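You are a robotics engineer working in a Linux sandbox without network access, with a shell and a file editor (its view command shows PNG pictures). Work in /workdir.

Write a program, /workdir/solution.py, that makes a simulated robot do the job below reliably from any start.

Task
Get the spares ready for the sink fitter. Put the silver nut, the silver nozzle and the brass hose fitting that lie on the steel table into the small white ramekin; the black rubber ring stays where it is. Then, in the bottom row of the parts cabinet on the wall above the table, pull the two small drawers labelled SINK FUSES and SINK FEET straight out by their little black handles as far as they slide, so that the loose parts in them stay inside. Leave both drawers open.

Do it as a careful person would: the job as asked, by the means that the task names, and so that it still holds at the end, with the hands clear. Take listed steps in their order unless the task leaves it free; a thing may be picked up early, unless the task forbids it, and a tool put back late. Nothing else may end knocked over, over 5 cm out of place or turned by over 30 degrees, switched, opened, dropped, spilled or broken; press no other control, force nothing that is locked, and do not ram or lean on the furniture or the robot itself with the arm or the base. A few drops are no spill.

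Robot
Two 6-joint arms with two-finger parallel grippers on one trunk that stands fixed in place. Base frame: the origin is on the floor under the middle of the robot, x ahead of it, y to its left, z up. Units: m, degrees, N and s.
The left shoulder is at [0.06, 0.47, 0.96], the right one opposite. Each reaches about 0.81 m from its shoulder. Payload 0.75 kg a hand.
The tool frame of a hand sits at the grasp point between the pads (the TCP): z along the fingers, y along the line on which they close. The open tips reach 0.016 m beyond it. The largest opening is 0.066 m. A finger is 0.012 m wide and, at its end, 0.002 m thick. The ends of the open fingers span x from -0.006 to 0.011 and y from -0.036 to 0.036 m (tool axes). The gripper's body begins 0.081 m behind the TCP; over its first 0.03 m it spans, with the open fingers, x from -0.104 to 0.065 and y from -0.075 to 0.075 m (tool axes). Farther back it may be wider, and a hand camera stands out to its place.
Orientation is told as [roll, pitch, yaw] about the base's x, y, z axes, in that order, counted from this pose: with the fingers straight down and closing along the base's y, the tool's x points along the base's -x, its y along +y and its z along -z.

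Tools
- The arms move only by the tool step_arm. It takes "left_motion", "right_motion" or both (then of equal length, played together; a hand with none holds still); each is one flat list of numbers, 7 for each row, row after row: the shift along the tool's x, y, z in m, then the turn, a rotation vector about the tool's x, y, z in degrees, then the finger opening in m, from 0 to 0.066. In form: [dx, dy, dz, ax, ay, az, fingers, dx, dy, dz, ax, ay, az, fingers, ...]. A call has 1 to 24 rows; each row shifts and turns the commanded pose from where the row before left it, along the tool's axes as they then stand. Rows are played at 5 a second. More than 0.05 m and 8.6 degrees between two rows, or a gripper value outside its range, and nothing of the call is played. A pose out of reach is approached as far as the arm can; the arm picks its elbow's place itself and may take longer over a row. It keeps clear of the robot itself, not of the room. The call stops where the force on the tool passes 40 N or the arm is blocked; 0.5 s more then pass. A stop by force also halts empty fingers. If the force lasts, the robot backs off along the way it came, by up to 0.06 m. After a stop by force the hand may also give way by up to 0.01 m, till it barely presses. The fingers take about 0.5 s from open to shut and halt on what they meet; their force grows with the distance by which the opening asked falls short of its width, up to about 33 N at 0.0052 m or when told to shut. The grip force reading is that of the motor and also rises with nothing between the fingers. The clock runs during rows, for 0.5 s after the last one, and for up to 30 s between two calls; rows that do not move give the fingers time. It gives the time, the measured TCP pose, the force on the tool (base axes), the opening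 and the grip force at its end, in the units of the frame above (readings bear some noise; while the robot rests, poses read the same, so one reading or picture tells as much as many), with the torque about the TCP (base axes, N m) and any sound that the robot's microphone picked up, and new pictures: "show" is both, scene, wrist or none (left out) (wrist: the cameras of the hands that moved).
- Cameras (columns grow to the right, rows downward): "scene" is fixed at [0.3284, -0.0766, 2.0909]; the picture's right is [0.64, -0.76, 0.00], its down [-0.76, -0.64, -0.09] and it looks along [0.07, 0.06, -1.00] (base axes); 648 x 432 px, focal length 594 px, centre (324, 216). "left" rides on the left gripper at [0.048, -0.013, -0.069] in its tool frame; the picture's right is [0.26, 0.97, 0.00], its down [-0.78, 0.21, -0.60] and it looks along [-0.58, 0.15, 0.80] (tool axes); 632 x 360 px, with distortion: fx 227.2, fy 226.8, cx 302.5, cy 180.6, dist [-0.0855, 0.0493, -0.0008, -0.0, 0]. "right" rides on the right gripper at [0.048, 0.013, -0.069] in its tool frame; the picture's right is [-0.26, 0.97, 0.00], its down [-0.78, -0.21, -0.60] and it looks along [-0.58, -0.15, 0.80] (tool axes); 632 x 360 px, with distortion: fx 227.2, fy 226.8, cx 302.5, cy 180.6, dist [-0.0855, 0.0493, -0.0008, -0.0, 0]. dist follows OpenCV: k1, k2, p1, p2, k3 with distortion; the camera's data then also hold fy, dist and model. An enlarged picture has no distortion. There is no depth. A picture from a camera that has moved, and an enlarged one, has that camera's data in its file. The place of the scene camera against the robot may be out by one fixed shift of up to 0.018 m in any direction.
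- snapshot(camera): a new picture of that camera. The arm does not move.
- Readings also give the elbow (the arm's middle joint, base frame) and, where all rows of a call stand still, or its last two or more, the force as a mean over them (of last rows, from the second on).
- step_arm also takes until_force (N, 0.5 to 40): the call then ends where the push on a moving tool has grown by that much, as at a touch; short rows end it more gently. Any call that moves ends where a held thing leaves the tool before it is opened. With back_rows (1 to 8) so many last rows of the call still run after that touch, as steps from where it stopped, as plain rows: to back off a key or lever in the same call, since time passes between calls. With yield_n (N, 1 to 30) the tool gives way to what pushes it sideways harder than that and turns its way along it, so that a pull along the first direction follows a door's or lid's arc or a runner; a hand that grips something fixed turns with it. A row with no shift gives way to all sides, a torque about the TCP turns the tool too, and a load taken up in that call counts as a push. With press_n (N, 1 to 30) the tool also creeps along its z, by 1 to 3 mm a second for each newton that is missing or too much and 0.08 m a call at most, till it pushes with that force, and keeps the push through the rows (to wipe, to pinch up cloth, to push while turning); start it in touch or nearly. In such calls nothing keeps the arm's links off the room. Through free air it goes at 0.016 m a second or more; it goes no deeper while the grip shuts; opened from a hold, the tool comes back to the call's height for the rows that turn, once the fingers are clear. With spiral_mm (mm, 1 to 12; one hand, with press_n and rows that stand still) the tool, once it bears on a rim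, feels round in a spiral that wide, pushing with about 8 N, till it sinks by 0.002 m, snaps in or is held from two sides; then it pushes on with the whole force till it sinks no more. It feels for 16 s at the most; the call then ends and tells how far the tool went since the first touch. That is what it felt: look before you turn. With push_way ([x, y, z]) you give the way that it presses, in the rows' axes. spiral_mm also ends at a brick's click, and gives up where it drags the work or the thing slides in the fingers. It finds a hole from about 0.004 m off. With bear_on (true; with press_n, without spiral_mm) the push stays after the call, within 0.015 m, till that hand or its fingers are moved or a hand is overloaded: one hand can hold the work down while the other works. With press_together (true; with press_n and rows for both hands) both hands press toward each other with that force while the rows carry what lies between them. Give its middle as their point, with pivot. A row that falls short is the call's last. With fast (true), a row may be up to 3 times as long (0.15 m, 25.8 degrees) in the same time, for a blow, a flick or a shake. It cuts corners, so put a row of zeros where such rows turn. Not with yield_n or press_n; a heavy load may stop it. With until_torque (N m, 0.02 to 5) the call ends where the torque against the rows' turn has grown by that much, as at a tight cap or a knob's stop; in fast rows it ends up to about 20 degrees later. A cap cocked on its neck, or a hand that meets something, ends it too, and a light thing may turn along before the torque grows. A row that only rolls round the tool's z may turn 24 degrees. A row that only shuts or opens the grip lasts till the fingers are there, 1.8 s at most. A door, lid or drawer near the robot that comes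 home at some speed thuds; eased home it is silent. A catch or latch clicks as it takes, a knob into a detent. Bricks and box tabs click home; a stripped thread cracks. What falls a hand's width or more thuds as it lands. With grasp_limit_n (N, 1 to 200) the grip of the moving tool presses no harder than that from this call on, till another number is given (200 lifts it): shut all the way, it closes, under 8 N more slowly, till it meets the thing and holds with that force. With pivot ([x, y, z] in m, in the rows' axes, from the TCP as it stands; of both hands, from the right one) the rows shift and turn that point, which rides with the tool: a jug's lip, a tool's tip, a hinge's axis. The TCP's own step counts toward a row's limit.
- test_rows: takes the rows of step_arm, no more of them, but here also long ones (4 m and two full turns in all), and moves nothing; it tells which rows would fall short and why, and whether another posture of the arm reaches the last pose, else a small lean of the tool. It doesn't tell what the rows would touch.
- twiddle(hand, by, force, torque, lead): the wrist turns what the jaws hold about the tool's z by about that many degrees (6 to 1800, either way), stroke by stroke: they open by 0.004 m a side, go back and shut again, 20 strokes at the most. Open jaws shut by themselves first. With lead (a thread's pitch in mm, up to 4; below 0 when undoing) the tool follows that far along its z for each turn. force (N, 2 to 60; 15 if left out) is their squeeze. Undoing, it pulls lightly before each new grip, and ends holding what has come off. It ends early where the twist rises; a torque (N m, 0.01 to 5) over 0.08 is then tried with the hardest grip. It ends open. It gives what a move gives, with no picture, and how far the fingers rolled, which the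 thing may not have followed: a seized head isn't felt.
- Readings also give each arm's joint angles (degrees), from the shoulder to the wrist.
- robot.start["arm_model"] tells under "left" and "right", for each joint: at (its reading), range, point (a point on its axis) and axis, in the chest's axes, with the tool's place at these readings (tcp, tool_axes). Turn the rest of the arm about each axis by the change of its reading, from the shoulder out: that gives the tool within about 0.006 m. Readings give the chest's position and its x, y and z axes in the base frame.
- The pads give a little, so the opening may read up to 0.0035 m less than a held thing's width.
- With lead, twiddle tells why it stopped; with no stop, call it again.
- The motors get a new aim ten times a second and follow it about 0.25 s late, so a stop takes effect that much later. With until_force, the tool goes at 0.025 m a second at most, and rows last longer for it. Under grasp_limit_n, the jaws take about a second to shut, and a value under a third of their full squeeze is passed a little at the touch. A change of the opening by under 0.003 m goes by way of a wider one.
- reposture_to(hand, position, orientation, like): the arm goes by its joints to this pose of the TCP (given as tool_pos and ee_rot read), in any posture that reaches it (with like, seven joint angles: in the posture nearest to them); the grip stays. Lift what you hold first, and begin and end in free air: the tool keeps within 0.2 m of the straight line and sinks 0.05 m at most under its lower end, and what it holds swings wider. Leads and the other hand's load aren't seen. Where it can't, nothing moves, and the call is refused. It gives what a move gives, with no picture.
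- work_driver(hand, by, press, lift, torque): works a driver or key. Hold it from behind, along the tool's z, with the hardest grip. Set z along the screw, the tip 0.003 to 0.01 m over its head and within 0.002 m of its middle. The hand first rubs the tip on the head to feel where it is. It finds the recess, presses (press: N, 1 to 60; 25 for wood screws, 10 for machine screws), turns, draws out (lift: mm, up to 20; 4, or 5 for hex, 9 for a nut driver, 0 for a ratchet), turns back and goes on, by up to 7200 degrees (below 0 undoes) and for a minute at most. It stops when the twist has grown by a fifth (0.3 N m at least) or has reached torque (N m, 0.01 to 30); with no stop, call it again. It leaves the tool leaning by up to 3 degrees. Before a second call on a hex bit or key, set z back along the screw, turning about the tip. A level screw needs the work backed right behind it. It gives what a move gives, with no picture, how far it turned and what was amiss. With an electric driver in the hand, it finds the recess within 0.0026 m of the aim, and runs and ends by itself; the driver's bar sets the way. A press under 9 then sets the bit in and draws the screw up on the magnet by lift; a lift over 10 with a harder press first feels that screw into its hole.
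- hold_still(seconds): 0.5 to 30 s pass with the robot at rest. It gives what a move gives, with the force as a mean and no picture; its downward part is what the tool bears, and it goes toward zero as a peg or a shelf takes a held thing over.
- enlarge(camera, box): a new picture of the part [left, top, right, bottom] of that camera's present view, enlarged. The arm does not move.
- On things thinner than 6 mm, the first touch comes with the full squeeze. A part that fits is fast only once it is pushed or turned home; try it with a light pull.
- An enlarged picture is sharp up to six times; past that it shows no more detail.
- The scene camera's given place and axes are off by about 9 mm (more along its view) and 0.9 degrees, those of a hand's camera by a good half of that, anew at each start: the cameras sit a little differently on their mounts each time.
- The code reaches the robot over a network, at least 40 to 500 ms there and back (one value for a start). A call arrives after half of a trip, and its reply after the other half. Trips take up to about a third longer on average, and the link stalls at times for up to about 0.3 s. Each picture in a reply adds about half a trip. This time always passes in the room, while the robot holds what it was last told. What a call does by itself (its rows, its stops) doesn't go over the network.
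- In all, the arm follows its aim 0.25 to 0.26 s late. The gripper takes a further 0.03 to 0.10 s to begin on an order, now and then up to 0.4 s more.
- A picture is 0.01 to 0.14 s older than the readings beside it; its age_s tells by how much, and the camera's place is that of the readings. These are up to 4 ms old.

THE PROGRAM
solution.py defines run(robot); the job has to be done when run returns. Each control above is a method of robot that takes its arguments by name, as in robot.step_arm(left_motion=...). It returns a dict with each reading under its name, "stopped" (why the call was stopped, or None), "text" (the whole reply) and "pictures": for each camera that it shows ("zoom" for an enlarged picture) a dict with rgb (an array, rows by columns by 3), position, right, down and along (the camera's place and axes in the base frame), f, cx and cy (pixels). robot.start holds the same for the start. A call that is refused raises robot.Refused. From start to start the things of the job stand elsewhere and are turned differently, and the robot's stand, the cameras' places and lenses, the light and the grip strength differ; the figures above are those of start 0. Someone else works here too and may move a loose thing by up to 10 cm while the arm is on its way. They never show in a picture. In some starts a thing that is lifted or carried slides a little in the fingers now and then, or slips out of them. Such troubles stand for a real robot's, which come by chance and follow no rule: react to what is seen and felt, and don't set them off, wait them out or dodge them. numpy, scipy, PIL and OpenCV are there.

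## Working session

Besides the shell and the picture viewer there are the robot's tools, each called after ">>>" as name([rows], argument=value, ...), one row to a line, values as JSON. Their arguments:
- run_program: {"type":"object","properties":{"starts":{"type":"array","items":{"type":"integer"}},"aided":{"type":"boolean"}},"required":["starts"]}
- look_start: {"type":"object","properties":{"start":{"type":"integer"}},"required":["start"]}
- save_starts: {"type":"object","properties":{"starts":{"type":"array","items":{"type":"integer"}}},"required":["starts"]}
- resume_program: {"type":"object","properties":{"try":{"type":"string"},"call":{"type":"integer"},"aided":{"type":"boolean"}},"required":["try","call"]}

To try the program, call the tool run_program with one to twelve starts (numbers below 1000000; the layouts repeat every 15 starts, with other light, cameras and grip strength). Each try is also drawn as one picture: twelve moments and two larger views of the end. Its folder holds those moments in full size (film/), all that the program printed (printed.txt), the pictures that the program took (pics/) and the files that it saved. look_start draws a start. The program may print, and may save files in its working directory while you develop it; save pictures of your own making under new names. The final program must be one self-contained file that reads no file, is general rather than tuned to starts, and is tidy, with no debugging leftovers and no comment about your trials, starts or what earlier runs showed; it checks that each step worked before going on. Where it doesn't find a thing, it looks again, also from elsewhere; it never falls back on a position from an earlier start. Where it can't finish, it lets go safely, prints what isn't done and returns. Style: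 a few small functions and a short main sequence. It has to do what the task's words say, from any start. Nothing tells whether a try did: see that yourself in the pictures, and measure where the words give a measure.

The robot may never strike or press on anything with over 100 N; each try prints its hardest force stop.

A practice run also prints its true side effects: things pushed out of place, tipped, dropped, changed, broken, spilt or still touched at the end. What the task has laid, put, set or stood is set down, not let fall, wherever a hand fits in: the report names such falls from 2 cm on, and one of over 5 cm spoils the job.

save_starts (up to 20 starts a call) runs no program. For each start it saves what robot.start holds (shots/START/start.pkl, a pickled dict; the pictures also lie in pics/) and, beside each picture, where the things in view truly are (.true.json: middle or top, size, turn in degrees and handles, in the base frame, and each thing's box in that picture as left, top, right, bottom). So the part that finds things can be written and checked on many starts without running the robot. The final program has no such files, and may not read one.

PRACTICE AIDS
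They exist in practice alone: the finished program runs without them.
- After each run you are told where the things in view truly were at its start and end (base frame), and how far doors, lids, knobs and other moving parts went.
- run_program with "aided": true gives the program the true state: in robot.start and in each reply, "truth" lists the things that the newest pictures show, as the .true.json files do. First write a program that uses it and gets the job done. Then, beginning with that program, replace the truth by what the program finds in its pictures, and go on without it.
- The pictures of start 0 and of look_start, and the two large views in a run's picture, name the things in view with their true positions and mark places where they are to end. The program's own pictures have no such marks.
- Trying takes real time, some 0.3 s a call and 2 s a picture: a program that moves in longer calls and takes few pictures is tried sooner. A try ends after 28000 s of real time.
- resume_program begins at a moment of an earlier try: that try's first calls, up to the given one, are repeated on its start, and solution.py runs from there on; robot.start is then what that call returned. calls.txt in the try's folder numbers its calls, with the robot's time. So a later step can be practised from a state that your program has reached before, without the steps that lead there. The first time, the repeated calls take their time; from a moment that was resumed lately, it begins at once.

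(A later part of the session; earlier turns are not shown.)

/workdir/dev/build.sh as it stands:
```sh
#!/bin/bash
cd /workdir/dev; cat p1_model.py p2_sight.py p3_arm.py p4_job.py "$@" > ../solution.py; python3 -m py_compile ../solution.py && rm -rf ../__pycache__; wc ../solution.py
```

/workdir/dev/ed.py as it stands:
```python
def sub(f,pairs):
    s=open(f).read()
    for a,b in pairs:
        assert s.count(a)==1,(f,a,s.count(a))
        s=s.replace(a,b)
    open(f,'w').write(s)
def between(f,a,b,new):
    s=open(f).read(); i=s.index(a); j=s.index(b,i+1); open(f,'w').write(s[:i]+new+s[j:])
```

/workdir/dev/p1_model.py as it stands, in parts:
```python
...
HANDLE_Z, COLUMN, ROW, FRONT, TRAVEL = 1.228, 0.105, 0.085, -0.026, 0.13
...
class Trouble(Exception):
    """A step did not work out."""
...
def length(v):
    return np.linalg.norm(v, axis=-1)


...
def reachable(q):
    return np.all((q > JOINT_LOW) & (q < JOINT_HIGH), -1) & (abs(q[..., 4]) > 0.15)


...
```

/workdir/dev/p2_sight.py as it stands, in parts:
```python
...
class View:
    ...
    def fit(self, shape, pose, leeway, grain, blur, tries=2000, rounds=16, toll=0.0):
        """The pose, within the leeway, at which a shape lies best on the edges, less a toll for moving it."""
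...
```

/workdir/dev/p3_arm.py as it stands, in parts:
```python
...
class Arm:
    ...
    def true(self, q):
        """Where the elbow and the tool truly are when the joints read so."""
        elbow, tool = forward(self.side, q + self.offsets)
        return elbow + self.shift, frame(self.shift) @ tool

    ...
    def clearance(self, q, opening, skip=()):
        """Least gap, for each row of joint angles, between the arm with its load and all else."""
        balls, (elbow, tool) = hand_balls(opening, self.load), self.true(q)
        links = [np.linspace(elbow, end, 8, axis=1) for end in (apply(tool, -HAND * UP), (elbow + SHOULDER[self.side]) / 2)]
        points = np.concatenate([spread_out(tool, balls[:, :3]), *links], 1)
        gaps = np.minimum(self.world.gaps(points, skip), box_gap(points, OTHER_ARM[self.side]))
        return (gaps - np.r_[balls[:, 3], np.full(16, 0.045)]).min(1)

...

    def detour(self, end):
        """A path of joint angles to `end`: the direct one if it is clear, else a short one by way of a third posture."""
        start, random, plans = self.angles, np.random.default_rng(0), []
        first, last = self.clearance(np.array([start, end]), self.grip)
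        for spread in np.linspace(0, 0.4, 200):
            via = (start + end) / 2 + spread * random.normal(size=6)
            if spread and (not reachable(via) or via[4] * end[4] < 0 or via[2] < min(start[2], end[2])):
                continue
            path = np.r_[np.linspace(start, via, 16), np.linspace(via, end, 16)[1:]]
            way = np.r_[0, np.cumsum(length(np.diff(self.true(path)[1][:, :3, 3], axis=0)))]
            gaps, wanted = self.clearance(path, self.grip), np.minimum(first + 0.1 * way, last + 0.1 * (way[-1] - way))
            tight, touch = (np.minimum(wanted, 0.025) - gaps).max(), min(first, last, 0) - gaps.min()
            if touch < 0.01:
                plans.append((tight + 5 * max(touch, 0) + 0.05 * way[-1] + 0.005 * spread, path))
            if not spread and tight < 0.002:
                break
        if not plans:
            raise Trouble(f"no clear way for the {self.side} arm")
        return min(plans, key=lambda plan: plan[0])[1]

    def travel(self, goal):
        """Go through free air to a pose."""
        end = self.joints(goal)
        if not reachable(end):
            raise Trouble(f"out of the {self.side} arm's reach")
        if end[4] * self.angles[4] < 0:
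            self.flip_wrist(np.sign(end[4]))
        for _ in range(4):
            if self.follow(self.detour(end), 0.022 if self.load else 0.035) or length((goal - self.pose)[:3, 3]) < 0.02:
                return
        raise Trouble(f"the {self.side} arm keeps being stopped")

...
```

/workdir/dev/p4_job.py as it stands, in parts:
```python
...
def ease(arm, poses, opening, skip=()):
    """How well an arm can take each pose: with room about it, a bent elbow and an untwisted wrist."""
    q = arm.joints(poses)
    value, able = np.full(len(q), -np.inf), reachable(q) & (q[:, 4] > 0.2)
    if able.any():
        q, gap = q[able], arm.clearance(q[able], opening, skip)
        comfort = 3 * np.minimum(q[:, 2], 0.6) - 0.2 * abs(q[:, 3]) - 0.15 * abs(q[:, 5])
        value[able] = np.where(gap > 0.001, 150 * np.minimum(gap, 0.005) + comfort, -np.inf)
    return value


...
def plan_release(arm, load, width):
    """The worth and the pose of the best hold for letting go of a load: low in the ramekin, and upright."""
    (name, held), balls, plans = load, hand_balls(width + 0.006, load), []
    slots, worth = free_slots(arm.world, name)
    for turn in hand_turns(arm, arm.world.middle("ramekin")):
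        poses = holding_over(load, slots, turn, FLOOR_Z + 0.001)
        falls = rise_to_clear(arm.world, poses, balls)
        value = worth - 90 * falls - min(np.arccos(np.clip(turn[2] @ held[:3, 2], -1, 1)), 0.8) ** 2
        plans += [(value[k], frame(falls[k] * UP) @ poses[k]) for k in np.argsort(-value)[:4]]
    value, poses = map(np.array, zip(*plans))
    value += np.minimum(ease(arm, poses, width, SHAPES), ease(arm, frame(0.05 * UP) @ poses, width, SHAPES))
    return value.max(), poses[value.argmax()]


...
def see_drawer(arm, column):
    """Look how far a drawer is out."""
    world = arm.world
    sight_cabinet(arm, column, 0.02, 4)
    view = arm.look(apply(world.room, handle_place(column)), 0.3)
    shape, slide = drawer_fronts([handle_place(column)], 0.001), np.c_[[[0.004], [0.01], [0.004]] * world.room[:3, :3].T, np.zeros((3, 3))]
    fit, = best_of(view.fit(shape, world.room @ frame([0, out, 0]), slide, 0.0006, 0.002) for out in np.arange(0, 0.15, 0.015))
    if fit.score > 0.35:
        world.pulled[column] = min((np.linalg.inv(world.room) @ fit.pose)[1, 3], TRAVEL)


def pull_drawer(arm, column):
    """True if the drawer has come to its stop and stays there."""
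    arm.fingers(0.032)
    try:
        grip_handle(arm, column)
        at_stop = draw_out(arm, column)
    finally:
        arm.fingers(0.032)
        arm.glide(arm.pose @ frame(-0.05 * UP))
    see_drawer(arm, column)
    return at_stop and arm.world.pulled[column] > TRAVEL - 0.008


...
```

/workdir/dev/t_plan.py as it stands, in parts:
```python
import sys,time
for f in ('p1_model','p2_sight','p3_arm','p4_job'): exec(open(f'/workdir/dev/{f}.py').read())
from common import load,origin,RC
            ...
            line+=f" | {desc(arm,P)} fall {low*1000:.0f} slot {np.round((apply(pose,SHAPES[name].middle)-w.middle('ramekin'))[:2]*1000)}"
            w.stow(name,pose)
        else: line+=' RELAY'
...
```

```bash
cd /workdir/dev; cat > /tmp/e1.py <<'EOF'
import sys; sys.path.insert(0,'/workdir/dev')
from ed import sub, between
between('p3_arm.py','    def detour(self, end):','    def travel(self, goal):','''    def detour(self, end):
        """A path of joint angles to `end`: the direct one if it is clear, else a short one by way of a third posture."""
        start, random = self.angles, np.random.default_rng(0)
        first, last = self.clearance(np.array([start, end]), self.grip)
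        best, least_cost, least_gap = None, np.inf, -np.inf
        for spread in [0] + [0.4, 0.2, 0.1, 0.04] * 60:
            via = best[15] + spread * random.normal(size=6) if spread else (start + end) / 2
            if spread and (not reachable(via) or via[4] * end[4] < 0 or via[2] < min(start[2], end[2])):
                continue
            path = np.r_[np.linspace(start, via, 16), np.linspace(via, end, 16)[1:]]
            way = np.r_[0, np.cumsum(length(np.diff(self.true(path)[1][:, :3, 3], axis=0)))]
            gaps, wanted = self.clearance(path, self.grip), np.minimum(first + 0.2 * way, last + 0.2 * (way[-1] - way))
            tight = (np.minimum(wanted, 0.025) - gaps).max()
            if not spread and tight < 0.002:
                return path
            cost = tight + 5 * max(min(first, last, 0) - gaps.min(), 0) + 0.04 * way[-1] + 0.004 * length(via - (start + end) / 2)
            if cost < least_cost:
                best, least_cost, least_gap = path, cost, gaps.min()
        if least_gap < min(first, last, 0) - 0.01:
            raise Trouble(f"no clear way for the {self.side} arm")
        return best

''')
sub('p4_job.py',[
("        comfort = 3 * np.minimum(q[:, 2], 0.6) - 0.2 * abs(q[:, 3]) - 0.15 * abs(q[:, 5])",
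 "        comfort = np.interp(q[:, 2], [0, 0.47, 0.6], [-9.4, 1.4, 1.8]) - 0.2 * abs(q[:, 3]) - 0.15 * abs(q[:, 5])"),
("        value = worth - 90 * falls - min(np.arccos(np.clip(turn[2] @ held[:3, 2], -1, 1)), 0.8) ** 2",
 "        tilt = np.arccos(np.clip(turn[2] @ held[:3, 2], -1, 1))\n        value = worth - 90 * falls - 300 * np.maximum(falls - 0.016, 0) - min(tilt, 0.8) ** 2"),
("""    if fit.score > 0.35:
        world.pulled[column] = min((np.linalg.inv(world.room) @ fit.pose)[1, 3], TRAVEL)
""","""    seen = min((np.linalg.inv(world.room) @ fit.pose)[1, 3], TRAVEL)
    if fit.score > 0.35 and abs(seen - world.pulled[column]) > 0.018:
        world.pulled[column] = seen
"""),
('''    """Look how far a drawer is out."""''','''    """Look whether a drawer is about as far out as the hand felt, and else believe the picture."""'''),
("arm.world.pulled[column] > TRAVEL - 0.008","arm.world.pulled[column] > TRAVEL - 0.007"),
])
EOF
python3 /tmp/e1.py; sed -i 's/w.stow(name,pose)/w.note(name,pose)/' t_plan.py; export OMP_NUM_THREADS=1 OPENBLAS_NUM_THREADS=1; (python3 t_plan.py 0 1 2 3 4 5 6 7 > /tmp/a.txt 2>&1 &  python3 t_plan.py 8 9 10 11 12 13 14 > /tmp/b.txt 2>&1; wait); cat /tmp/a.txt /tmp/b.txt
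```

```text
== layout 0 {'right': (0.768, 25), 'left': (0.678, 55)}
  nut    [(2.3, -4.5), (2.5, 2.2)] left  pitch 55 dh 0 bend 46 q4 -0 q5 43 | pitch 50 dh -0 bend 36 q4 -0 q5 42 fall 1 slot [16. -8.] 0.9s
  nozzle [(-inf, -2.4), (2.5, 1.4)] left  pitch 55 dh -0 bend 78 q4 -0 q5 30 | pitch 55 dh -0 bend 44 q4 -0 q5 46 fall 9 slot [-12.  12.] 1.0s
  hose f [(2.4, 0.6), (1.9, 1.6)] left  pitch 35 dh -0 bend 34 q4 0 q5 25 | pitch 45 dh -35 bend 41 q4 -34 q5 47 fall 1 slot [-12. -16.] 0.9s
== layout 1 {'right': (0.707, 45), 'left': (0.617, 70)}
  nut    [(2.5, 1.7), (2.5, 2.5)] left  pitch 70 dh -0 bend 52 q4 -0 q5 58 | pitch 60 dh -0 bend 50 q4 -0 q5 49 fall 1 slot [16. -8.] 1.0s
  nozzle [(2.5, 1.7), (1.3, 1.6)] right pitch 50 dh 0 bend 103 q4 0 q5 14 | pitch 40 dh -1 bend 39 q4 -2 q5 30 fall 9 slot [ 0. 20.] 1.0s
  hose f [(2.5, 2.1), (1.3, 2.1)] right pitch 45 dh 0 bend 80 q4 0 q5 18 | pitch 45 dh -1 bend 46 q4 -2 q5 34 fall 6 slot [-20.  -4.] 1.0s
== layout 2 {'right': (0.705, 45), 'left': (0.835, 25)}
  nut    [(2.5, 1.7), (2.5, -inf)] right pitch 50 dh -0 bend 104 q4 -0 q5 13 | pitch 40 dh -13 bend 37 q4 -18 q5 32 fall 7 slot [16.  8.] 0.8s
  nozzle [(2.5, 1.0), (2.4, -inf)] right pitch 45 dh -0 bend 82 q4 0 q5 15 | pitch 45 dh -15 bend 41 q4 -17 q5 38 fall 16 slot [-16.  12.] 1.0s
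  hose f [(2.5, 2.0), (0.8, -inf)] right pitch 50 dh -0 bend 91 q4 -0 q5 20 | pitch 40 dh -12 bend 53 q4 -21 q5 26 fall 5 slot [ -8. -16.] 0.9s
== layout 3 {'right': (0.809, 25), 'left': (0.601, 75)}
  nut    [(2.5, -inf), (2.5, 2.5)] left  pitch 70 dh -0 bend 64 q4 -0 q5 53 | pitch 65 dh -0 bend 48 q4 -0 q5 55 fall 1 slot [16. -8.] 0.9s
  nozzle [(2.3, -inf), (2.5, 2.1)] left  pitch 65 dh -0 bend 49 q4 -0 q5 54 | pitch 75 dh -0 bend 44 q4 -0 q5 69 fall 1 slot [-12.  12.] 1.0s
  hose f [(2.4, -inf), (2.3, 1.7)] left  pitch 55 dh -0 bend 47 q4 -0 q5 44 | pitch 65 dh -9 bend 53 q4 -5 q5 55 fall 2 slot [-12. -16.] 1.1s
== layout 4 {'right': (0.727, 35), 'left': (0.651, 60)}
  nut    [(2.3, 1.2), (2.5, 2.5)] left  pitch 60 dh 0 bend 42 q4 -0 q5 51 | pitch 55 dh -0 bend 42 q4 -0 q5 46 fall 1 slot [16. -8.] 0.9s
  nozzle [(2.5, 1.3), (2.3, 1.8)] left  pitch 45 dh -0 bend 45 q4 -0 q5 32 | pitch 60 dh -0 bend 47 q4 -0 q5 51 fall 4 slot [-8. 12.] 1.0s
  hose f [(2.5, 1.6), (-inf, 1.3)] right pitch 35 dh -0 bend 42 q4 -0 q5 22 | pitch 40 dh 0 bend 45 q4 0 q5 28 fall 5 slot [-12. -16.] 0.9s
== layout 5 {'right': (0.757, 30), 'left': (0.728, 35)}
  nut    [(2.2, 0.0), (2.5, 1.2)] left  pitch 40 dh 0 bend 73 q4 0 q5 12 | pitch 30 dh -0 bend 40 q4 -1 q5 17 fall 16 slot [16. -8.] 0.8s
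  nozzle [(2.5, 1.1), (2.5, 1.1)] left  pitch 35 dh -0 bend 45 q4 -0 q5 19 | pitch 40 dh -1 bend 42 q4 -2 q5 29 fall 17 slot [-4. 20.] 0.9s
  hose f [(2.4, 1.7), (2.5, 1.9)] left  pitch 40 dh -0 bend 64 q4 -0 q5 18 | pitch 40 dh 2 bend 41 q4 2 q5 30 fall 7 slot [-20.  -4.] 1.0s
== layout 6 {'right': (0.753, 30), 'left': (0.734, 30)}
  nut    [(2.3, 0.5), (2.5, 1.1)] left  pitch 40 dh 0 bend 53 q4 -0 q5 21 | pitch 30 dh -0 bend 37 q4 -1 q5 18 fall 16 slot [16. -8.] 0.8s
  nozzle [(2.3, 1.3), (2.5, 0.9)] right pitch 50 dh 0 bend 55 q4 0 q5 34 | pitch 35 dh -0 bend 40 q4 -0 q5 24 fall 15 slot [-16. -12.] 0.9s
  hose f [(2.4, 1.9), (2.5, 2.0)] left  pitch 40 dh 0 bend 59 q4 0 q5 20 | pitch 35 dh -1 bend 47 q4 -3 q5 21 fall 7 slot [-4. 20.] 0.9s
== layout 7 {'right': (0.861, 25), 'left': (0.693, 50)}
  nut    [(2.5, -inf), (2.5, 2.0)] left  pitch 50 dh 0 bend 71 q4 0 q5 26 | pitch 40 dh -0 bend 45 q4 -0 q5 27 fall 7 slot [16. -8.] 0.8s
  nozzle [(2.4, -inf), (2.5, 1.2)] left  pitch 50 dh 0 bend 60 q4 0 q5 31 | pitch 50 dh -2 bend 43 q4 -2 q5 41 fall 15 slot [-4. 20.] 1.0s
  hose f [(2.5, -inf), (-3.2, 2.0)] right pitch 35 dh -0 bend 46 q4 -0 q5 20 RELAY 0.8s
== layout 8 {'right': (0.666, 55), 'left': (0.735, 30)}
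  nut    [(2.5, 2.4), (-inf, 0.7)] right pitch 55 dh -0 bend 76 q4 -0 q5 30 | pitch 50 dh -12 bend 42 q4 -12 q5 41 fall 1 slot [16.  8.] 0.8s
  nozzle [(2.5, 1.4), (2.4, 1.2)] right pitch 55 dh 0 bend 39 q4 0 q5 47 | pitch 55 dh 0 bend 50 q4 0 q5 44 fall 9 slot [-12. -12.] 1.0s
  hose f [(2.5, 1.6), (2.5, 1.5)] right pitch 55 dh 0 bend 80 q4 -0 q5 31 | pitch 50 dh -2 bend 52 q4 -2 q5 37 fall 4 slot [-16.  12.] 1.0s
== layout 9 {'right': (0.796, 25), 'left': (0.706, 45)}
  nut    [(2.4, -inf), (2.5, 1.6)] left  pitch 45 dh -0 bend 48 q4 -0 q5 30 | pitch 40 dh -0 bend 38 q4 -0 q5 30 fall 10 slot [16. -8.] 0.7s
  nozzle [(2.5, -inf), (2.4, 1.2)] left  pitch 35 dh -0 bend 44 q4 -0 q5 19 | pitch 45 dh -1 bend 45 q4 -2 q5 34 fall 15 slot [-4. 20.] 0.8s
  hose f [(2.5, -1.5), (-inf, 2.0)] right pitch 40 dh 0 bend 60 q4 0 q5 20 RELAY 0.8s
== layout 10 {'right': (0.763, 30), 'left': (0.61, 75)}
  nut    [(2.4, -3.0), (2.5, 2.5)] left  pitch 70 dh 0 bend 53 q4 0 q5 58 | pitch 60 dh -0 bend 52 q4 -0 q5 47 fall 1 slot [16. -8.] 0.9s
  nozzle [(2.3, 0.5), (2.2, 2.0)] left  pitch 55 dh 0 bend 39 q4 0 q5 47 | pitch 70 dh -35 bend 43 q4 -12 q5 68 fall 4 slot [-4. 20.] 1.0s
  hose f [(2.4, 1.7), (2.3, 2.2)] left  pitch 55 dh 0 bend 40 q4 0 q5 48 | pitch 60 dh 2 bend 60 q4 1 q5 46 fall 1 slot [-16.  -8.] 1.1s
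== layout 11 {'right': (0.735, 30), 'left': (0.791, 25)}
  nut    [(2.3, 1.1), (2.5, -inf)] right pitch 50 dh -0 bend 103 q4 -0 q5 13 | pitch 30 dh 0 bend 36 q4 1 q5 18 fall 14 slot [16.  8.] 0.7s
  nozzle [(2.5, 0.8), (2.5, -0.5)] right pitch 40 dh -0 bend 67 q4 -0 q5 15 | pitch 40 dh 1 bend 40 q4 2 q5 30 fall 17 slot [ -8. -20.] 0.8s
  hose f [(2.5, 1.6), (2.5, -1.4)] right pitch 40 dh 0 bend 60 q4 -0 q5 20 | pitch 35 dh -2 bend 43 q4 -3 q5 22 fall 7 slot [-16.   8.] 0.8s
== layout 12 {'right': (0.669, 55), 'left': (0.6, 75)}
  nut    [(2.5, 2.4), (-inf, 2.3)] right pitch 55 dh 0 bend 103 q4 0 q5 20 | pitch 50 dh 0 bend 42 q4 0 q5 40 fall 1 slot [12. 12.] 1.0s
  nozzle [(2.5, 1.2), (2.2, 2.4)] left  pitch 50 dh -0 bend 40 q4 -0 q5 41 | pitch 50 dh -12 bend 67 q4 -15 q5 30 fall 1 slot [  8. -20.] 1.2s
  hose f [(2.4, 2.4), (-inf, 2.1)] right pitch 45 dh -0 bend 57 q4 -0 q5 28 | pitch 55 dh -13 bend 45 q4 -10 q5 47 fall 1 slot [-20.  -4.] 1.0s
== layout 13 {'right': (0.742, 30), 'left': (0.8, 25)}
  nut    [(2.2, 0.8), (2.5, -inf)] right pitch 55 dh -0 bend 107 q4 -0 q5 19 | pitch 30 dh -0 bend 33 q4 -1 q5 20 fall 13 slot [12. 12.] 0.8s
  nozzle [(2.5, 0.5), (2.5, -inf)] right pitch 40 dh 0 bend 67 q4 0 q5 15 | pitch 35 dh -0 bend 44 q4 -1 q5 22 fall 16 slot [-16.  -8.] 0.9s
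  hose f [(2.5, 0.8), (-inf, -inf)] right pitch 40 dh -0 bend 77 q4 -0 q5 12 | pitch 30 dh 2 bend 46 q4 7 q5 15 fall 8 slot [  4. -20.] 0.8s
== layout 14 {'right': (0.699, 45), 'left': (0.679, 50)}
  nut    [(2.5, 1.9), (2.2, 2.1)] right pitch 50 dh 0 bend 106 q4 0 q5 12 | pitch 40 dh -0 bend 42 q4 -0 q5 28 fall 7 slot [12. 12.] 0.8s
  nozzle [(2.5, 0.9), (2.3, 2.4)] left  pitch 35 dh 0 bend 39 q4 -0 q5 22 | pitch 45 dh -12 bend 42 q4 -14 q5 36 fall 1 slot [  8. -20.] 1.0s
  hose f [(2.5, 2.2), (2.5, 2.3)] left  pitch 50 dh -0 bend 63 q4 -0 q5 31 | pitch 55 dh 13 bend 42 q4 10 q5 49 fall 1 slot [-20.   4.] 1.1s
```

```bash
cd /workdir/dev; ./build.sh x_log.py; export OMP_NUM_THREADS=1 OPENBLAS_NUM_THREADS=1; time python3 t_flow.py 9 2>&1 | tail -8; grep -E "detour|==|PRINT" /tmp/trace.txt | cut -c1-150 | head -50
```

```text
 1388  8364 72164 ../solution.py
Not done: SINK FUSES is not fully open; SINK FEET is not fully open.
[ 10    9.5] == pick_up left ['nut']
[ 22   24.6] == put_in_ramekin left []
[ 25   26.9]   detour via [ 4. -1.  4. -8. -9. -1.] least gap 18
[ 43   44.9] == pick_up left ['nozzle']
[ 55   61.0] == put_in_ramekin left []
[ 58   63.9]   detour via [  3.   0.   2.  -6. -10.  -2.] least gap 21
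[ 76   81.3] == pick_up right ['hose fitting']
[ 88   97.0] == put_on_table right []
[ 91  101.4] == set_down right []
[104  114.8] == pick_up left ['hose fitting']
[116  129.5] == put_in_ramekin left []
[119  131.6]   detour via [ 6. -3.  5. -7. -5. -0.] least gap 19
[137  149.6] == find_drawers right []
[151  161.3] == pull_drawer right [1]
[174  193.7] == pull_drawer right [1]
[198  229.2] == pull_drawer right [1]
[222  264.7] == pull_drawer right [1]
[246  300.2] == pull_drawer right [0]
[269  333.4] == pull_drawer right [0]
[292  366.2] == pull_drawer right [0]
[315  399.0] == pull_drawer right [0]
[341  438.6] PRINT Not done: SINK FUSES is not fully open; SINK FEET is not fully open.
real	0m27.857s
user	0m27.163s
sys	0m0.474s
```

>>> run_program(starts=[241,242,243,244,246,247,249,254], aided=false)

```text
start 241: the program ran to its end; ended at 339 s after 196 calls; force stops 0; side effects: none; picture: runs/017_start241/film.png
truly, at the start (base frame, m): wash arm nut middle [0.386, -0.024, 0.888], turned 113.0 degrees; ramekin middle [0.524, 0.064, 0.901], turned 97.0 degrees; rinse nozzle middle [0.46, -0.185, 0.892], turned -100.0 degrees; hose tail middle [0.544, -0.122, 0.899], turned 106.0 degrees; sink fuses drawer middle [0.618, -0.148, 1.223], slid to -0.0 (shut 0.0, open 0.13); sink feet drawer middle [0.544, -0.222, 1.223], slid to -0.0 (shut 0.0, open 0.13); measuring jug middle [0.408, 0.691, 0.945], turned 45.0 degrees; sponge middle [0.53, 0.629, 0.896]; can crusher ram middle [0.349, -0.448, 1.201], slid to 0.0 (shut 0.0, open 0.112)
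truly, at the end (base frame, m): wash arm nut middle [0.544, 0.059, 0.894], turned 132.0 degrees; ramekin middle [0.528, 0.063, 0.901], turned 100.0 degrees; rinse nozzle middle [0.517, 0.053, 0.898], turned -94.0 degrees; hose tail middle [0.526, 0.083, 0.905], turned 128.0 degrees; sink fuses drawer middle [0.526, -0.056, 1.223], slid to 0.13 (shut 0.0, open 0.13); sink feet drawer middle [0.452, -0.13, 1.223], slid to 0.13 (shut 0.0, open 0.13); can crusher ram middle [0.349, -0.448, 1.201], slid to 0.0 (shut 0.0, open 0.112); levelling foot middle [0.437, -0.102, 1.23], turned 59.0 degrees; cartridge fuse middle [0.511, -0.028, 1.227], turned -170.0 degrees
truly, parts that move: sink fuses drawer slides from 0 (shut) to 130 (open) mm: -0 at the start, -0 to 130 on the way, 130 at the end; sink feet drawer slides from 0 (shut) to 130 (open) mm: -0 at the start, -0 to 130 on the way, 130 at the end; can crusher ram slides from 0 (shut) to 112 (open) mm: 0 at the start, 0 to 0 on the way, 0 at the end; glass feet drawer slides from 0 (shut) to 130 (open) mm: 0 at the start, 0 to 0 on the way, 0 at the end; sink tails drawer slides from 0 (shut) to 130 (open) mm: 0 at the start, 0 to 0 on the way, 0 at the end; glass fuses drawer slides from 0 (shut) to 130 (open) mm: -0 at the start, -0 to -0 on the way, -0 at the end; sink seals drawer slides from 0 (shut) to 130 (open) mm: 0 at the start, 0 to 0 on the way, 0 at the end; glass tails drawer slides from 0 (shut) to 130 (open) mm: 0 at the start, 0 to 0 on the way, 0 at the end
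All done.

start 242: the program ran to its end; ended at 396 s after 187 calls; force stops 1, the hardest at 40 N; side effects: none; picture: runs/017_start242/film.png
truly, at the start (base frame, m): wash arm nut middle [0.373, -0.091, 0.888], turned 32.0 degrees; ramekin middle [0.664, -0.107, 0.901], turned 38.0 degrees; rinse nozzle middle [0.421, -0.001, 0.892], turned 86.0 degrees; hose tail middle [0.501, -0.164, 0.899], turned 147.0 degrees; sink fuses drawer middle [0.618, -0.148, 1.223], slid to -0.0 (shut 0.0, open 0.13); sink feet drawer middle [0.544, -0.222, 1.223], slid to -0.0 (shut 0.0, open 0.13); measuring jug middle [0.408, 0.691, 0.945], turned 45.0 degrees; sponge middle [0.53, 0.629, 0.896]; can crusher ram middle [0.349, -0.448, 1.201], slid to 0.0 (shut 0.0, open 0.112)
truly, at the end (base frame, m): wash arm nut middle [0.68, -0.101, 0.894], turned -1.0 degrees; ramekin middle [0.664, -0.106, 0.901], turned 38.0 degrees; rinse nozzle middle [0.66, -0.127, 0.898], turned 55.0 degrees; hose tail middle [0.651, -0.096, 0.905], turned 142.0 degrees; sink fuses drawer middle [0.526, -0.056, 1.223], slid to 0.13 (shut 0.0, open 0.13); sink feet drawer middle [0.452, -0.13, 1.223], slid to 0.13 (shut 0.0, open 0.13); can crusher ram middle [0.349, -0.448, 1.201], slid to 0.0 (shut 0.0, open 0.112); levelling foot middle [0.437, -0.102, 1.23], turned 59.0 degrees; cartridge fuse middle [0.511, -0.028, 1.227], turned -170.0 degrees
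truly, parts that move: sink fuses drawer slides from 0 (shut) to 130 (open) mm: -0 at the start, -0 to 130 on the way, 130 at the end; sink feet drawer slides from 0 (shut) to 130 (open) mm: -0 at the start, -0 to 130 on the way, 130 at the end; can crusher ram slides from 0 (shut) to 112 (open) mm: 0 at the start, 0 to 0 on the way, 0 at the end; glass feet drawer slides from 0 (shut) to 130 (open) mm: 0 at the start, 0 to 0 on the way, 0 at the end; sink tails drawer slides from 0 (shut) to 130 (open) mm: 0 at the start, 0 to 0 on the way, 0 at the end; glass fuses drawer slides from 0 (shut) to 130 (open) mm: -0 at the start, -0 to -0 on the way, -0 at the end; sink seals drawer slides from 0 (shut) to 130 (open) mm: 0 at the start, 0 to 0 on the way, 0 at the end; glass tails drawer slides from 0 (shut) to 130 (open) mm: 0 at the start, 0 to 0 on the way, 0 at the end
All done.

start 243: the program ran to its end; ended at 371 s after 204 calls; force stops 0; side effects: none; picture: runs/017_start243/film.png
truly, at the start (base frame, m): wash arm nut middle [0.467, 0.086, 0.888], turned 168.0 degrees; ramekin middle [0.573, 0.156, 0.901], turned 89.0 degrees; rinse nozzle middle [0.5, 0.039, 0.892], turned 34.0 degrees; hose tail middle [0.442, -0.062, 0.899], turned 152.0 degrees; sink fuses drawer middle [0.618, -0.148, 1.223], slid to -0.0 (shut 0.0, open 0.13); sink feet drawer middle [0.544, -0.222, 1.223], slid to -0.0 (shut 0.0, open 0.13); measuring jug middle [0.408, 0.691, 0.945], turned 45.0 degrees; sponge middle [0.53, 0.629, 0.896]
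truly, at the end (base frame, m): wash arm nut middle [0.585, 0.149, 0.894], turned 176.0 degrees; ramekin middle [0.574, 0.155, 0.901], turned 90.0 degrees; rinse nozzle middle [0.568, 0.174, 0.898], turned 15.0 degrees; hose tail middle [0.555, 0.153, 0.905], turned 176.0 degrees; sink fuses drawer middle [0.526, -0.056, 1.223], slid to 0.13 (shut 0.0, open 0.13); sink feet drawer middle [0.452, -0.13, 1.223], slid to 0.13 (shut 0.0, open 0.13); levelling foot middle [0.437, -0.102, 1.23], turned 59.0 degrees; cartridge fuse middle [0.511, -0.028, 1.227], turned -170.0 degrees
truly, parts that move: sink fuses drawer slides from 0 (shut) to 130 (open) mm: -0 at the start, -0 to 130 on the way, 130 at the end; sink feet drawer slides from 0 (shut) to 130 (open) mm: -0 at the start, -0 to 130 on the way, 130 at the end; sink tails drawer slides from 0 (shut) to 130 (open) mm: 0 at the start, 0 to 0 on the way, 0 at the end; sink seals drawer slides from 0 (shut) to 130 (open) mm: 0 at the start, 0 to 0 on the way, 0 at the end; glass tails drawer slides from 0 (shut) to 130 (open) mm: 0 at the start, 0 to 0 on the way, 0 at the end; glass fuses drawer slides from 0 (shut) to 130 (open) mm: -0 at the start, -0 to -0 on the way, -0 at the end; sink nuts drawer slides from 0 (shut) to 130 (open) mm: -0 at the start, -0 to -0 on the way, -0 at the end; glass seals drawer slides from 0 (shut) to 130 (open) mm: 0 at the start, 0 to 0 on the way, 0 at the end
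All done.

start 244: the program ran to its end; ended at 316 s after 199 calls; force stops 0; side effects: none; picture: runs/017_start244/film.png
truly, at the start (base frame, m): wash arm nut middle [0.433, -0.065, 0.888], turned -118.0 degrees; ramekin middle [0.562, 0.056, 0.901], turned 39.0 degrees; rinse nozzle middle [0.527, -0.047, 0.892], turned -101.0 degrees; hose tail middle [0.658, -0.051, 0.899], turned -172.0 degrees; sink fuses drawer middle [0.653, -0.183, 1.223], slid to -0.0 (shut 0.0, open 0.13); sink feet drawer middle [0.579, -0.257, 1.223], slid to -0.0 (shut 0.0, open 0.13); glass feet drawer middle [0.579, -0.257, 1.308], slid to 0.0 (shut 0.0, open 0.13); measuring jug middle [0.443, 0.655, 0.945], turned 45.0 degrees; glass fuses drawer middle [0.653, -0.183, 1.308], slid to -0.0 (shut 0.0, open 0.13); pot feet drawer middle [0.579, -0.257, 1.393], slid to -0.0 (shut 0.0, open 0.13); sponge middle [0.566, 0.594, 0.896]; sink tails drawer middle [0.728, -0.109, 1.223], slid to 0.0 (shut 0.0, open 0.13); pot fuses drawer middle [0.653, -0.183, 1.393], slid to -0.0 (shut 0.0, open 0.13); glass tails drawer middle [0.728, -0.109, 1.308], slid to 0.0 (shut 0.0, open 0.13)
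truly, at the end (base frame, m): wash arm nut middle [0.577, 0.05, 0.894], turned -103.0 degrees; ramekin middle [0.563, 0.057, 0.901], turned 38.0 degrees; rinse nozzle middle [0.549, 0.073, 0.898], turned -95.0 degrees; hose tail middle [0.547, 0.045, 0.905], turned -154.0 degrees; sink fuses drawer middle [0.562, -0.091, 1.223], slid to 0.13 (shut 0.0, open 0.13); sink feet drawer middle [0.487, -0.166, 1.223], slid to 0.13 (shut 0.0, open 0.13); levelling foot middle [0.473, -0.137, 1.23], turned 59.0 degrees
truly, parts that move: sink fuses drawer slides from 0 (shut) to 130 (open) mm: -0 at the start, -0 to 130 on the way, 130 at the end; sink feet drawer slides from 0 (shut) to 130 (open) mm: -0 at the start, -0 to 130 on the way, 130 at the end; glass feet drawer slides from 0 (shut) to 130 (open) mm: 0 at the start, 0 to 0 on the way, 0 at the end; glass fuses drawer slides from 0 (shut) to 130 (open) mm: -0 at the start, -0 to -0 on the way, -0 at the end; pot feet drawer slides from 0 (shut) to 130 (open) mm: -0 at the start, -0 to -0 on the way, -0 at the end; sink tails drawer slides from 0 (shut) to 130 (open) mm: 0 at the start, 0 to 0 on the way, 0 at the end; pot fuses drawer slides from 0 (shut) to 130 (open) mm: -0 at the start, -0 to -0 on the way, -0 at the end; glass tails drawer slides from 0 (shut) to 130 (open) mm: 0 at the start, 0 to 0 on the way, 0 at the end
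All done.

start 246: the program ran to its end; ended at 338 s after 182 calls; force stops 0; side effects: none; picture: runs/017_start246/film.png
truly, at the start (base frame, m): wash arm nut middle [0.426, -0.12, 0.888], turned -110.0 degrees; ramekin middle [0.636, 0.015, 0.901], turned -51.0 degrees; rinse nozzle middle [0.519, 0.001, 0.892], turned -94.0 degrees; hose tail middle [0.495, -0.048, 0.899], turned 81.0 degrees; sink fuses drawer middle [0.689, -0.219, 1.223], slid to -0.0 (shut 0.0, open 0.13); sink feet drawer middle [0.615, -0.293, 1.223], slid to -0.0 (shut 0.0, open 0.13); can crusher ram middle [0.419, -0.518, 1.201], slid to 0.0 (shut 0.0, open 0.112); measuring jug middle [0.479, 0.62, 0.945], turned 45.0 degrees; glass feet drawer middle [0.615, -0.293, 1.308], slid to 0.0 (shut 0.0, open 0.13); sponge middle [0.601, 0.559, 0.896]; pot feet drawer middle [0.615, -0.293, 1.393], slid to -0.0 (shut 0.0, open 0.13)
truly, at the end (base frame, m): wash arm nut middle [0.648, 0.008, 0.894], turned -87.0 degrees; ramekin middle [0.637, 0.02, 0.901], turned -55.0 degrees; rinse nozzle middle [0.64, 0.038, 0.898], turned -89.0 degrees; hose tail middle [0.62, 0.018, 0.905], turned 93.0 degrees; sink fuses drawer middle [0.597, -0.127, 1.223], slid to 0.13 (shut 0.0, open 0.13); sink feet drawer middle [0.523, -0.201, 1.223], slid to 0.13 (shut 0.0, open 0.13); levelling foot middle [0.508, -0.172, 1.23], turned 59.0 degrees; can crusher ram middle [0.419, -0.518, 1.201], slid to 0.0 (shut 0.0, open 0.112)
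truly, parts that move: sink fuses drawer slides from 0 (shut) to 130 (open) mm: -0 at the start, -0 to 130 on the way, 130 at the end; sink feet drawer slides from 0 (shut) to 130 (open) mm: -0 at the start, -0 to 130 on the way, 130 at the end; can crusher ram slides from 0 (shut) to 112 (open) mm: 0 at the start, 0 to 0 on the way, 0 at the end; glass feet drawer slides from 0 (shut) to 130 (open) mm: 0 at the start, 0 to 0 on the way, 0 at the end; pot feet drawer slides from 0 (shut) to 130 (open) mm: -0 at the start, -0 to -0 on the way, -0 at the end; sink tails drawer slides from 0 (shut) to 130 (open) mm: 0 at the start, 0 to 0 on the way, 0 at the end; sink seals drawer slides from 0 (shut) to 130 (open) mm: 0 at the start, 0 to 0 on the way, 0 at the end; glass fuses drawer slides from 0 (shut) to 130 (open) mm: -0 at the start, -0 to -0 on the way, -0 at the end
All done.

start 247: the program ran to its end; ended at 430 s after 232 calls; force stops 0; side effects: none; picture: runs/017_start247/film.png
truly, at the start (base frame, m): wash arm nut middle [0.532, 0.076, 0.888], turned 160.0 degrees; ramekin middle [0.669, 0.139, 0.901], turned -44.0 degrees; rinse nozzle middle [0.465, -0.03, 0.892], turned -114.0 degrees; hose tail middle [0.646, -0.046, 0.899], turned 56.0 degrees; sink fuses drawer middle [0.618, -0.148, 1.223], slid to -0.0 (shut 0.0, open 0.13); sink feet drawer middle [0.544, -0.222, 1.223], slid to -0.0 (shut 0.0, open 0.13); measuring jug middle [0.408, 0.691, 0.945], turned 45.0 degrees; sponge middle [0.53, 0.629, 0.896]; can crusher ram middle [0.349, -0.448, 1.201], slid to 0.0 (shut 0.0, open 0.112)
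truly, at the end (base frame, m): wash arm nut middle [0.686, 0.136, 0.894], turned -176.0 degrees; ramekin middle [0.671, 0.143, 0.901], turned -47.0 degrees; rinse nozzle middle [0.658, 0.159, 0.898], turned -89.0 degrees; hose tail middle [0.655, 0.13, 0.909], turned 81.0 degrees; sink fuses drawer middle [0.526, -0.056, 1.223], slid to 0.13 (shut 0.0, open 0.13); sink feet drawer middle [0.452, -0.13, 1.223], slid to 0.13 (shut 0.0, open 0.13); can crusher ram middle [0.349, -0.448, 1.201], slid to 0.0 (shut 0.0, open 0.112); levelling foot middle [0.437, -0.102, 1.23], turned 59.0 degrees; cartridge fuse middle [0.511, -0.028, 1.227], turned -170.0 degrees
truly, parts that move: sink fuses drawer slides from 0 (shut) to 130 (open) mm: -0 at the start, -0 to 130 on the way, 130 at the end; sink feet drawer slides from 0 (shut) to 130 (open) mm: -0 at the start, -0 to 130 on the way, 130 at the end; can crusher ram slides from 0 (shut) to 112 (open) mm: 0 at the start, 0 to 0 on the way, 0 at the end; sink tails drawer slides from 0 (shut) to 130 (open) mm: 0 at the start, 0 to 0 on the way, 0 at the end; sink seals drawer slides from 0 (shut) to 130 (open) mm: 0 at the start, 0 to 0 on the way, 0 at the end; glass fuses drawer slides from 0 (shut) to 130 (open) mm: -0 at the start, -0 to -0 on the way, -0 at the end; glass tails drawer slides from 0 (shut) to 130 (open) mm: 0 at the start, 0 to 0 on the way, 0 at the end; glass feet drawer slides from 0 (shut) to 130 (open) mm: 0 at the start, 0 to 0 on the way, 0 at the end
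All done.

start 249: the program ran to its end; ended at 444 s after 221 calls; force stops 0; side effects: none; picture: runs/017_start249/film.png
truly, at the start (base frame, m): wash arm nut middle [0.508, -0.057, 0.888], turned 20.0 degrees; ramekin middle [0.643, 0.072, 0.901], turned -101.0 degrees; rinse nozzle middle [0.579, -0.039, 0.892], turned -123.0 degrees; hose tail middle [0.615, -0.088, 0.899], turned 115.0 degrees; sink fuses drawer middle [0.689, -0.219, 1.223], slid to -0.0 (shut 0.0, open 0.13); sink feet drawer middle [0.615, -0.293, 1.223], slid to -0.0 (shut 0.0, open 0.13); can crusher ram middle [0.419, -0.518, 1.201], slid to 0.0 (shut 0.0, open 0.112); measuring jug middle [0.479, 0.62, 0.945], turned 45.0 degrees; can crusher lever middle [0.412, -0.511, 1.469], turned to 0.0 degrees (shut 0.0, open 100.0); glass feet drawer middle [0.615, -0.293, 1.308], slid to 0.0 (shut 0.0, open 0.13); sponge middle [0.601, 0.559, 0.896]; pot feet drawer middle [0.615, -0.293, 1.393], slid to -0.0 (shut 0.0, open 0.13); levelling foot middle [0.584, -0.28, 1.485], turned -158.0 degrees
truly, at the end (base frame, m): wash arm nut middle [0.656, 0.072, 0.894], turned 41.0 degrees; ramekin middle [0.641, 0.075, 0.901], turned -99.0 degrees; rinse nozzle middle [0.623, 0.063, 0.898], turned -111.0 degrees; hose tail middle [0.63, 0.091, 0.905], turned 130.0 degrees; sink fuses drawer middle [0.597, -0.127, 1.223], slid to 0.13 (shut 0.0, open 0.13); sink feet drawer middle [0.523, -0.201, 1.223], slid to 0.13 (shut 0.0, open 0.13); levelling foot middle [0.508, -0.172, 1.23], turned 59.0 degrees; can crusher ram middle [0.419, -0.518, 1.201], slid to 0.0 (shut 0.0, open 0.112)
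truly, parts that move: sink fuses drawer slides from 0 (shut) to 130 (open) mm: -0 at the start, -0 to 130 on the way, 130 at the end; sink feet drawer slides from 0 (shut) to 130 (open) mm: -0 at the start, -0 to 130 on the way, 130 at the end; can crusher ram slides from 0 (shut) to 112 (open) mm: 0 at the start, 0 to 0 on the way, 0 at the end; can crusher lever turns from 0 (shut) to 100 (open) degrees: 0 at the start, 0 to 0 on the way, 0 at the end; glass feet drawer slides from 0 (shut) to 130 (open) mm: 0 at the start, 0 to 0 on the way, 0 at the end; pot feet drawer slides from 0 (shut) to 130 (open) mm: -0 at the start, -0 to -0 on the way, -0 at the end; sink tails drawer slides from 0 (shut) to 130 (open) mm: 0 at the start, 0 to 0 on the way, 0 at the end; sink seals drawer slides from 0 (shut) to 130 (open) mm: 0 at the start, 0 to 0 on the way, 0 at the end
All done.

start 254: the program ran to its end; ended at 347 s after 195 calls; force stops 3, the hardest at 40 N; side effects: none; picture: runs/017_start254/film.png
truly, at the start (base frame, m): wash arm nut middle [0.421, -0.151, 0.888], turned -136.0 degrees; ramekin middle [0.564, 0.015, 0.901], turned 48.0 degrees; rinse nozzle middle [0.494, -0.127, 0.892], turned 121.0 degrees; hose tail middle [0.348, -0.095, 0.899], turned 177.0 degrees; sink fuses drawer middle [0.618, -0.148, 1.223], slid to -0.0 (shut 0.0, open 0.13); sink feet drawer middle [0.544, -0.222, 1.223], slid to -0.0 (shut 0.0, open 0.13); measuring jug middle [0.408, 0.691, 0.945], turned 45.0 degrees; sponge middle [0.53, 0.629, 0.896]; can crusher ram middle [0.349, -0.448, 1.201], slid to 0.0 (shut 0.0, open 0.112)
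truly, at the end (base frame, m): wash arm nut middle [0.574, 0.026, 0.894], turned -136.0 degrees; ramekin middle [0.564, 0.015, 0.901], turned 48.0 degrees; rinse nozzle middle [0.57, -0.004, 0.898], turned 120.0 degrees; hose tail middle [0.544, 0.013, 0.905], turned -163.0 degrees; sink fuses drawer middle [0.526, -0.056, 1.223], slid to 0.13 (shut 0.0, open 0.13); sink feet drawer middle [0.452, -0.13, 1.223], slid to 0.13 (shut 0.0, open 0.13); can crusher ram middle [0.349, -0.448, 1.201], slid to 0.0 (shut 0.0, open 0.112); levelling foot middle [0.437, -0.102, 1.23], turned 59.0 degrees; cartridge fuse middle [0.511, -0.028, 1.227], turned -170.0 degrees
truly, parts that move: sink fuses drawer slides from 0 (shut) to 130 (open) mm: -0 at the start, -0 to 130 on the way, 130 at the end; sink feet drawer slides from 0 (shut) to 130 (open) mm: -0 at the start, -0 to 130 on the way, 130 at the end; can crusher ram slides from 0 (shut) to 112 (open) mm: 0 at the start, 0 to 0 on the way, 0 at the end; glass feet drawer slides from 0 (shut) to 130 (open) mm: 0 at the start, 0 to 0 on the way, 0 at the end; sink tails drawer slides from 0 (shut) to 130 (open) mm: 0 at the start, 0 to 0 on the way, 0 at the end; glass fuses drawer slides from 0 (shut) to 130 (open) mm: -0 at the start, -0 to -0 on the way, -0 at the end; sink seals drawer slides from 0 (shut) to 130 (open) mm: 0 at the start, 0 to 0 on the way, 0 at the end; glass tails drawer slides from 0 (shut) to 130 (open) mm: 0 at the start, 0 to 0 on the way, 0 at the end
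All done.
```

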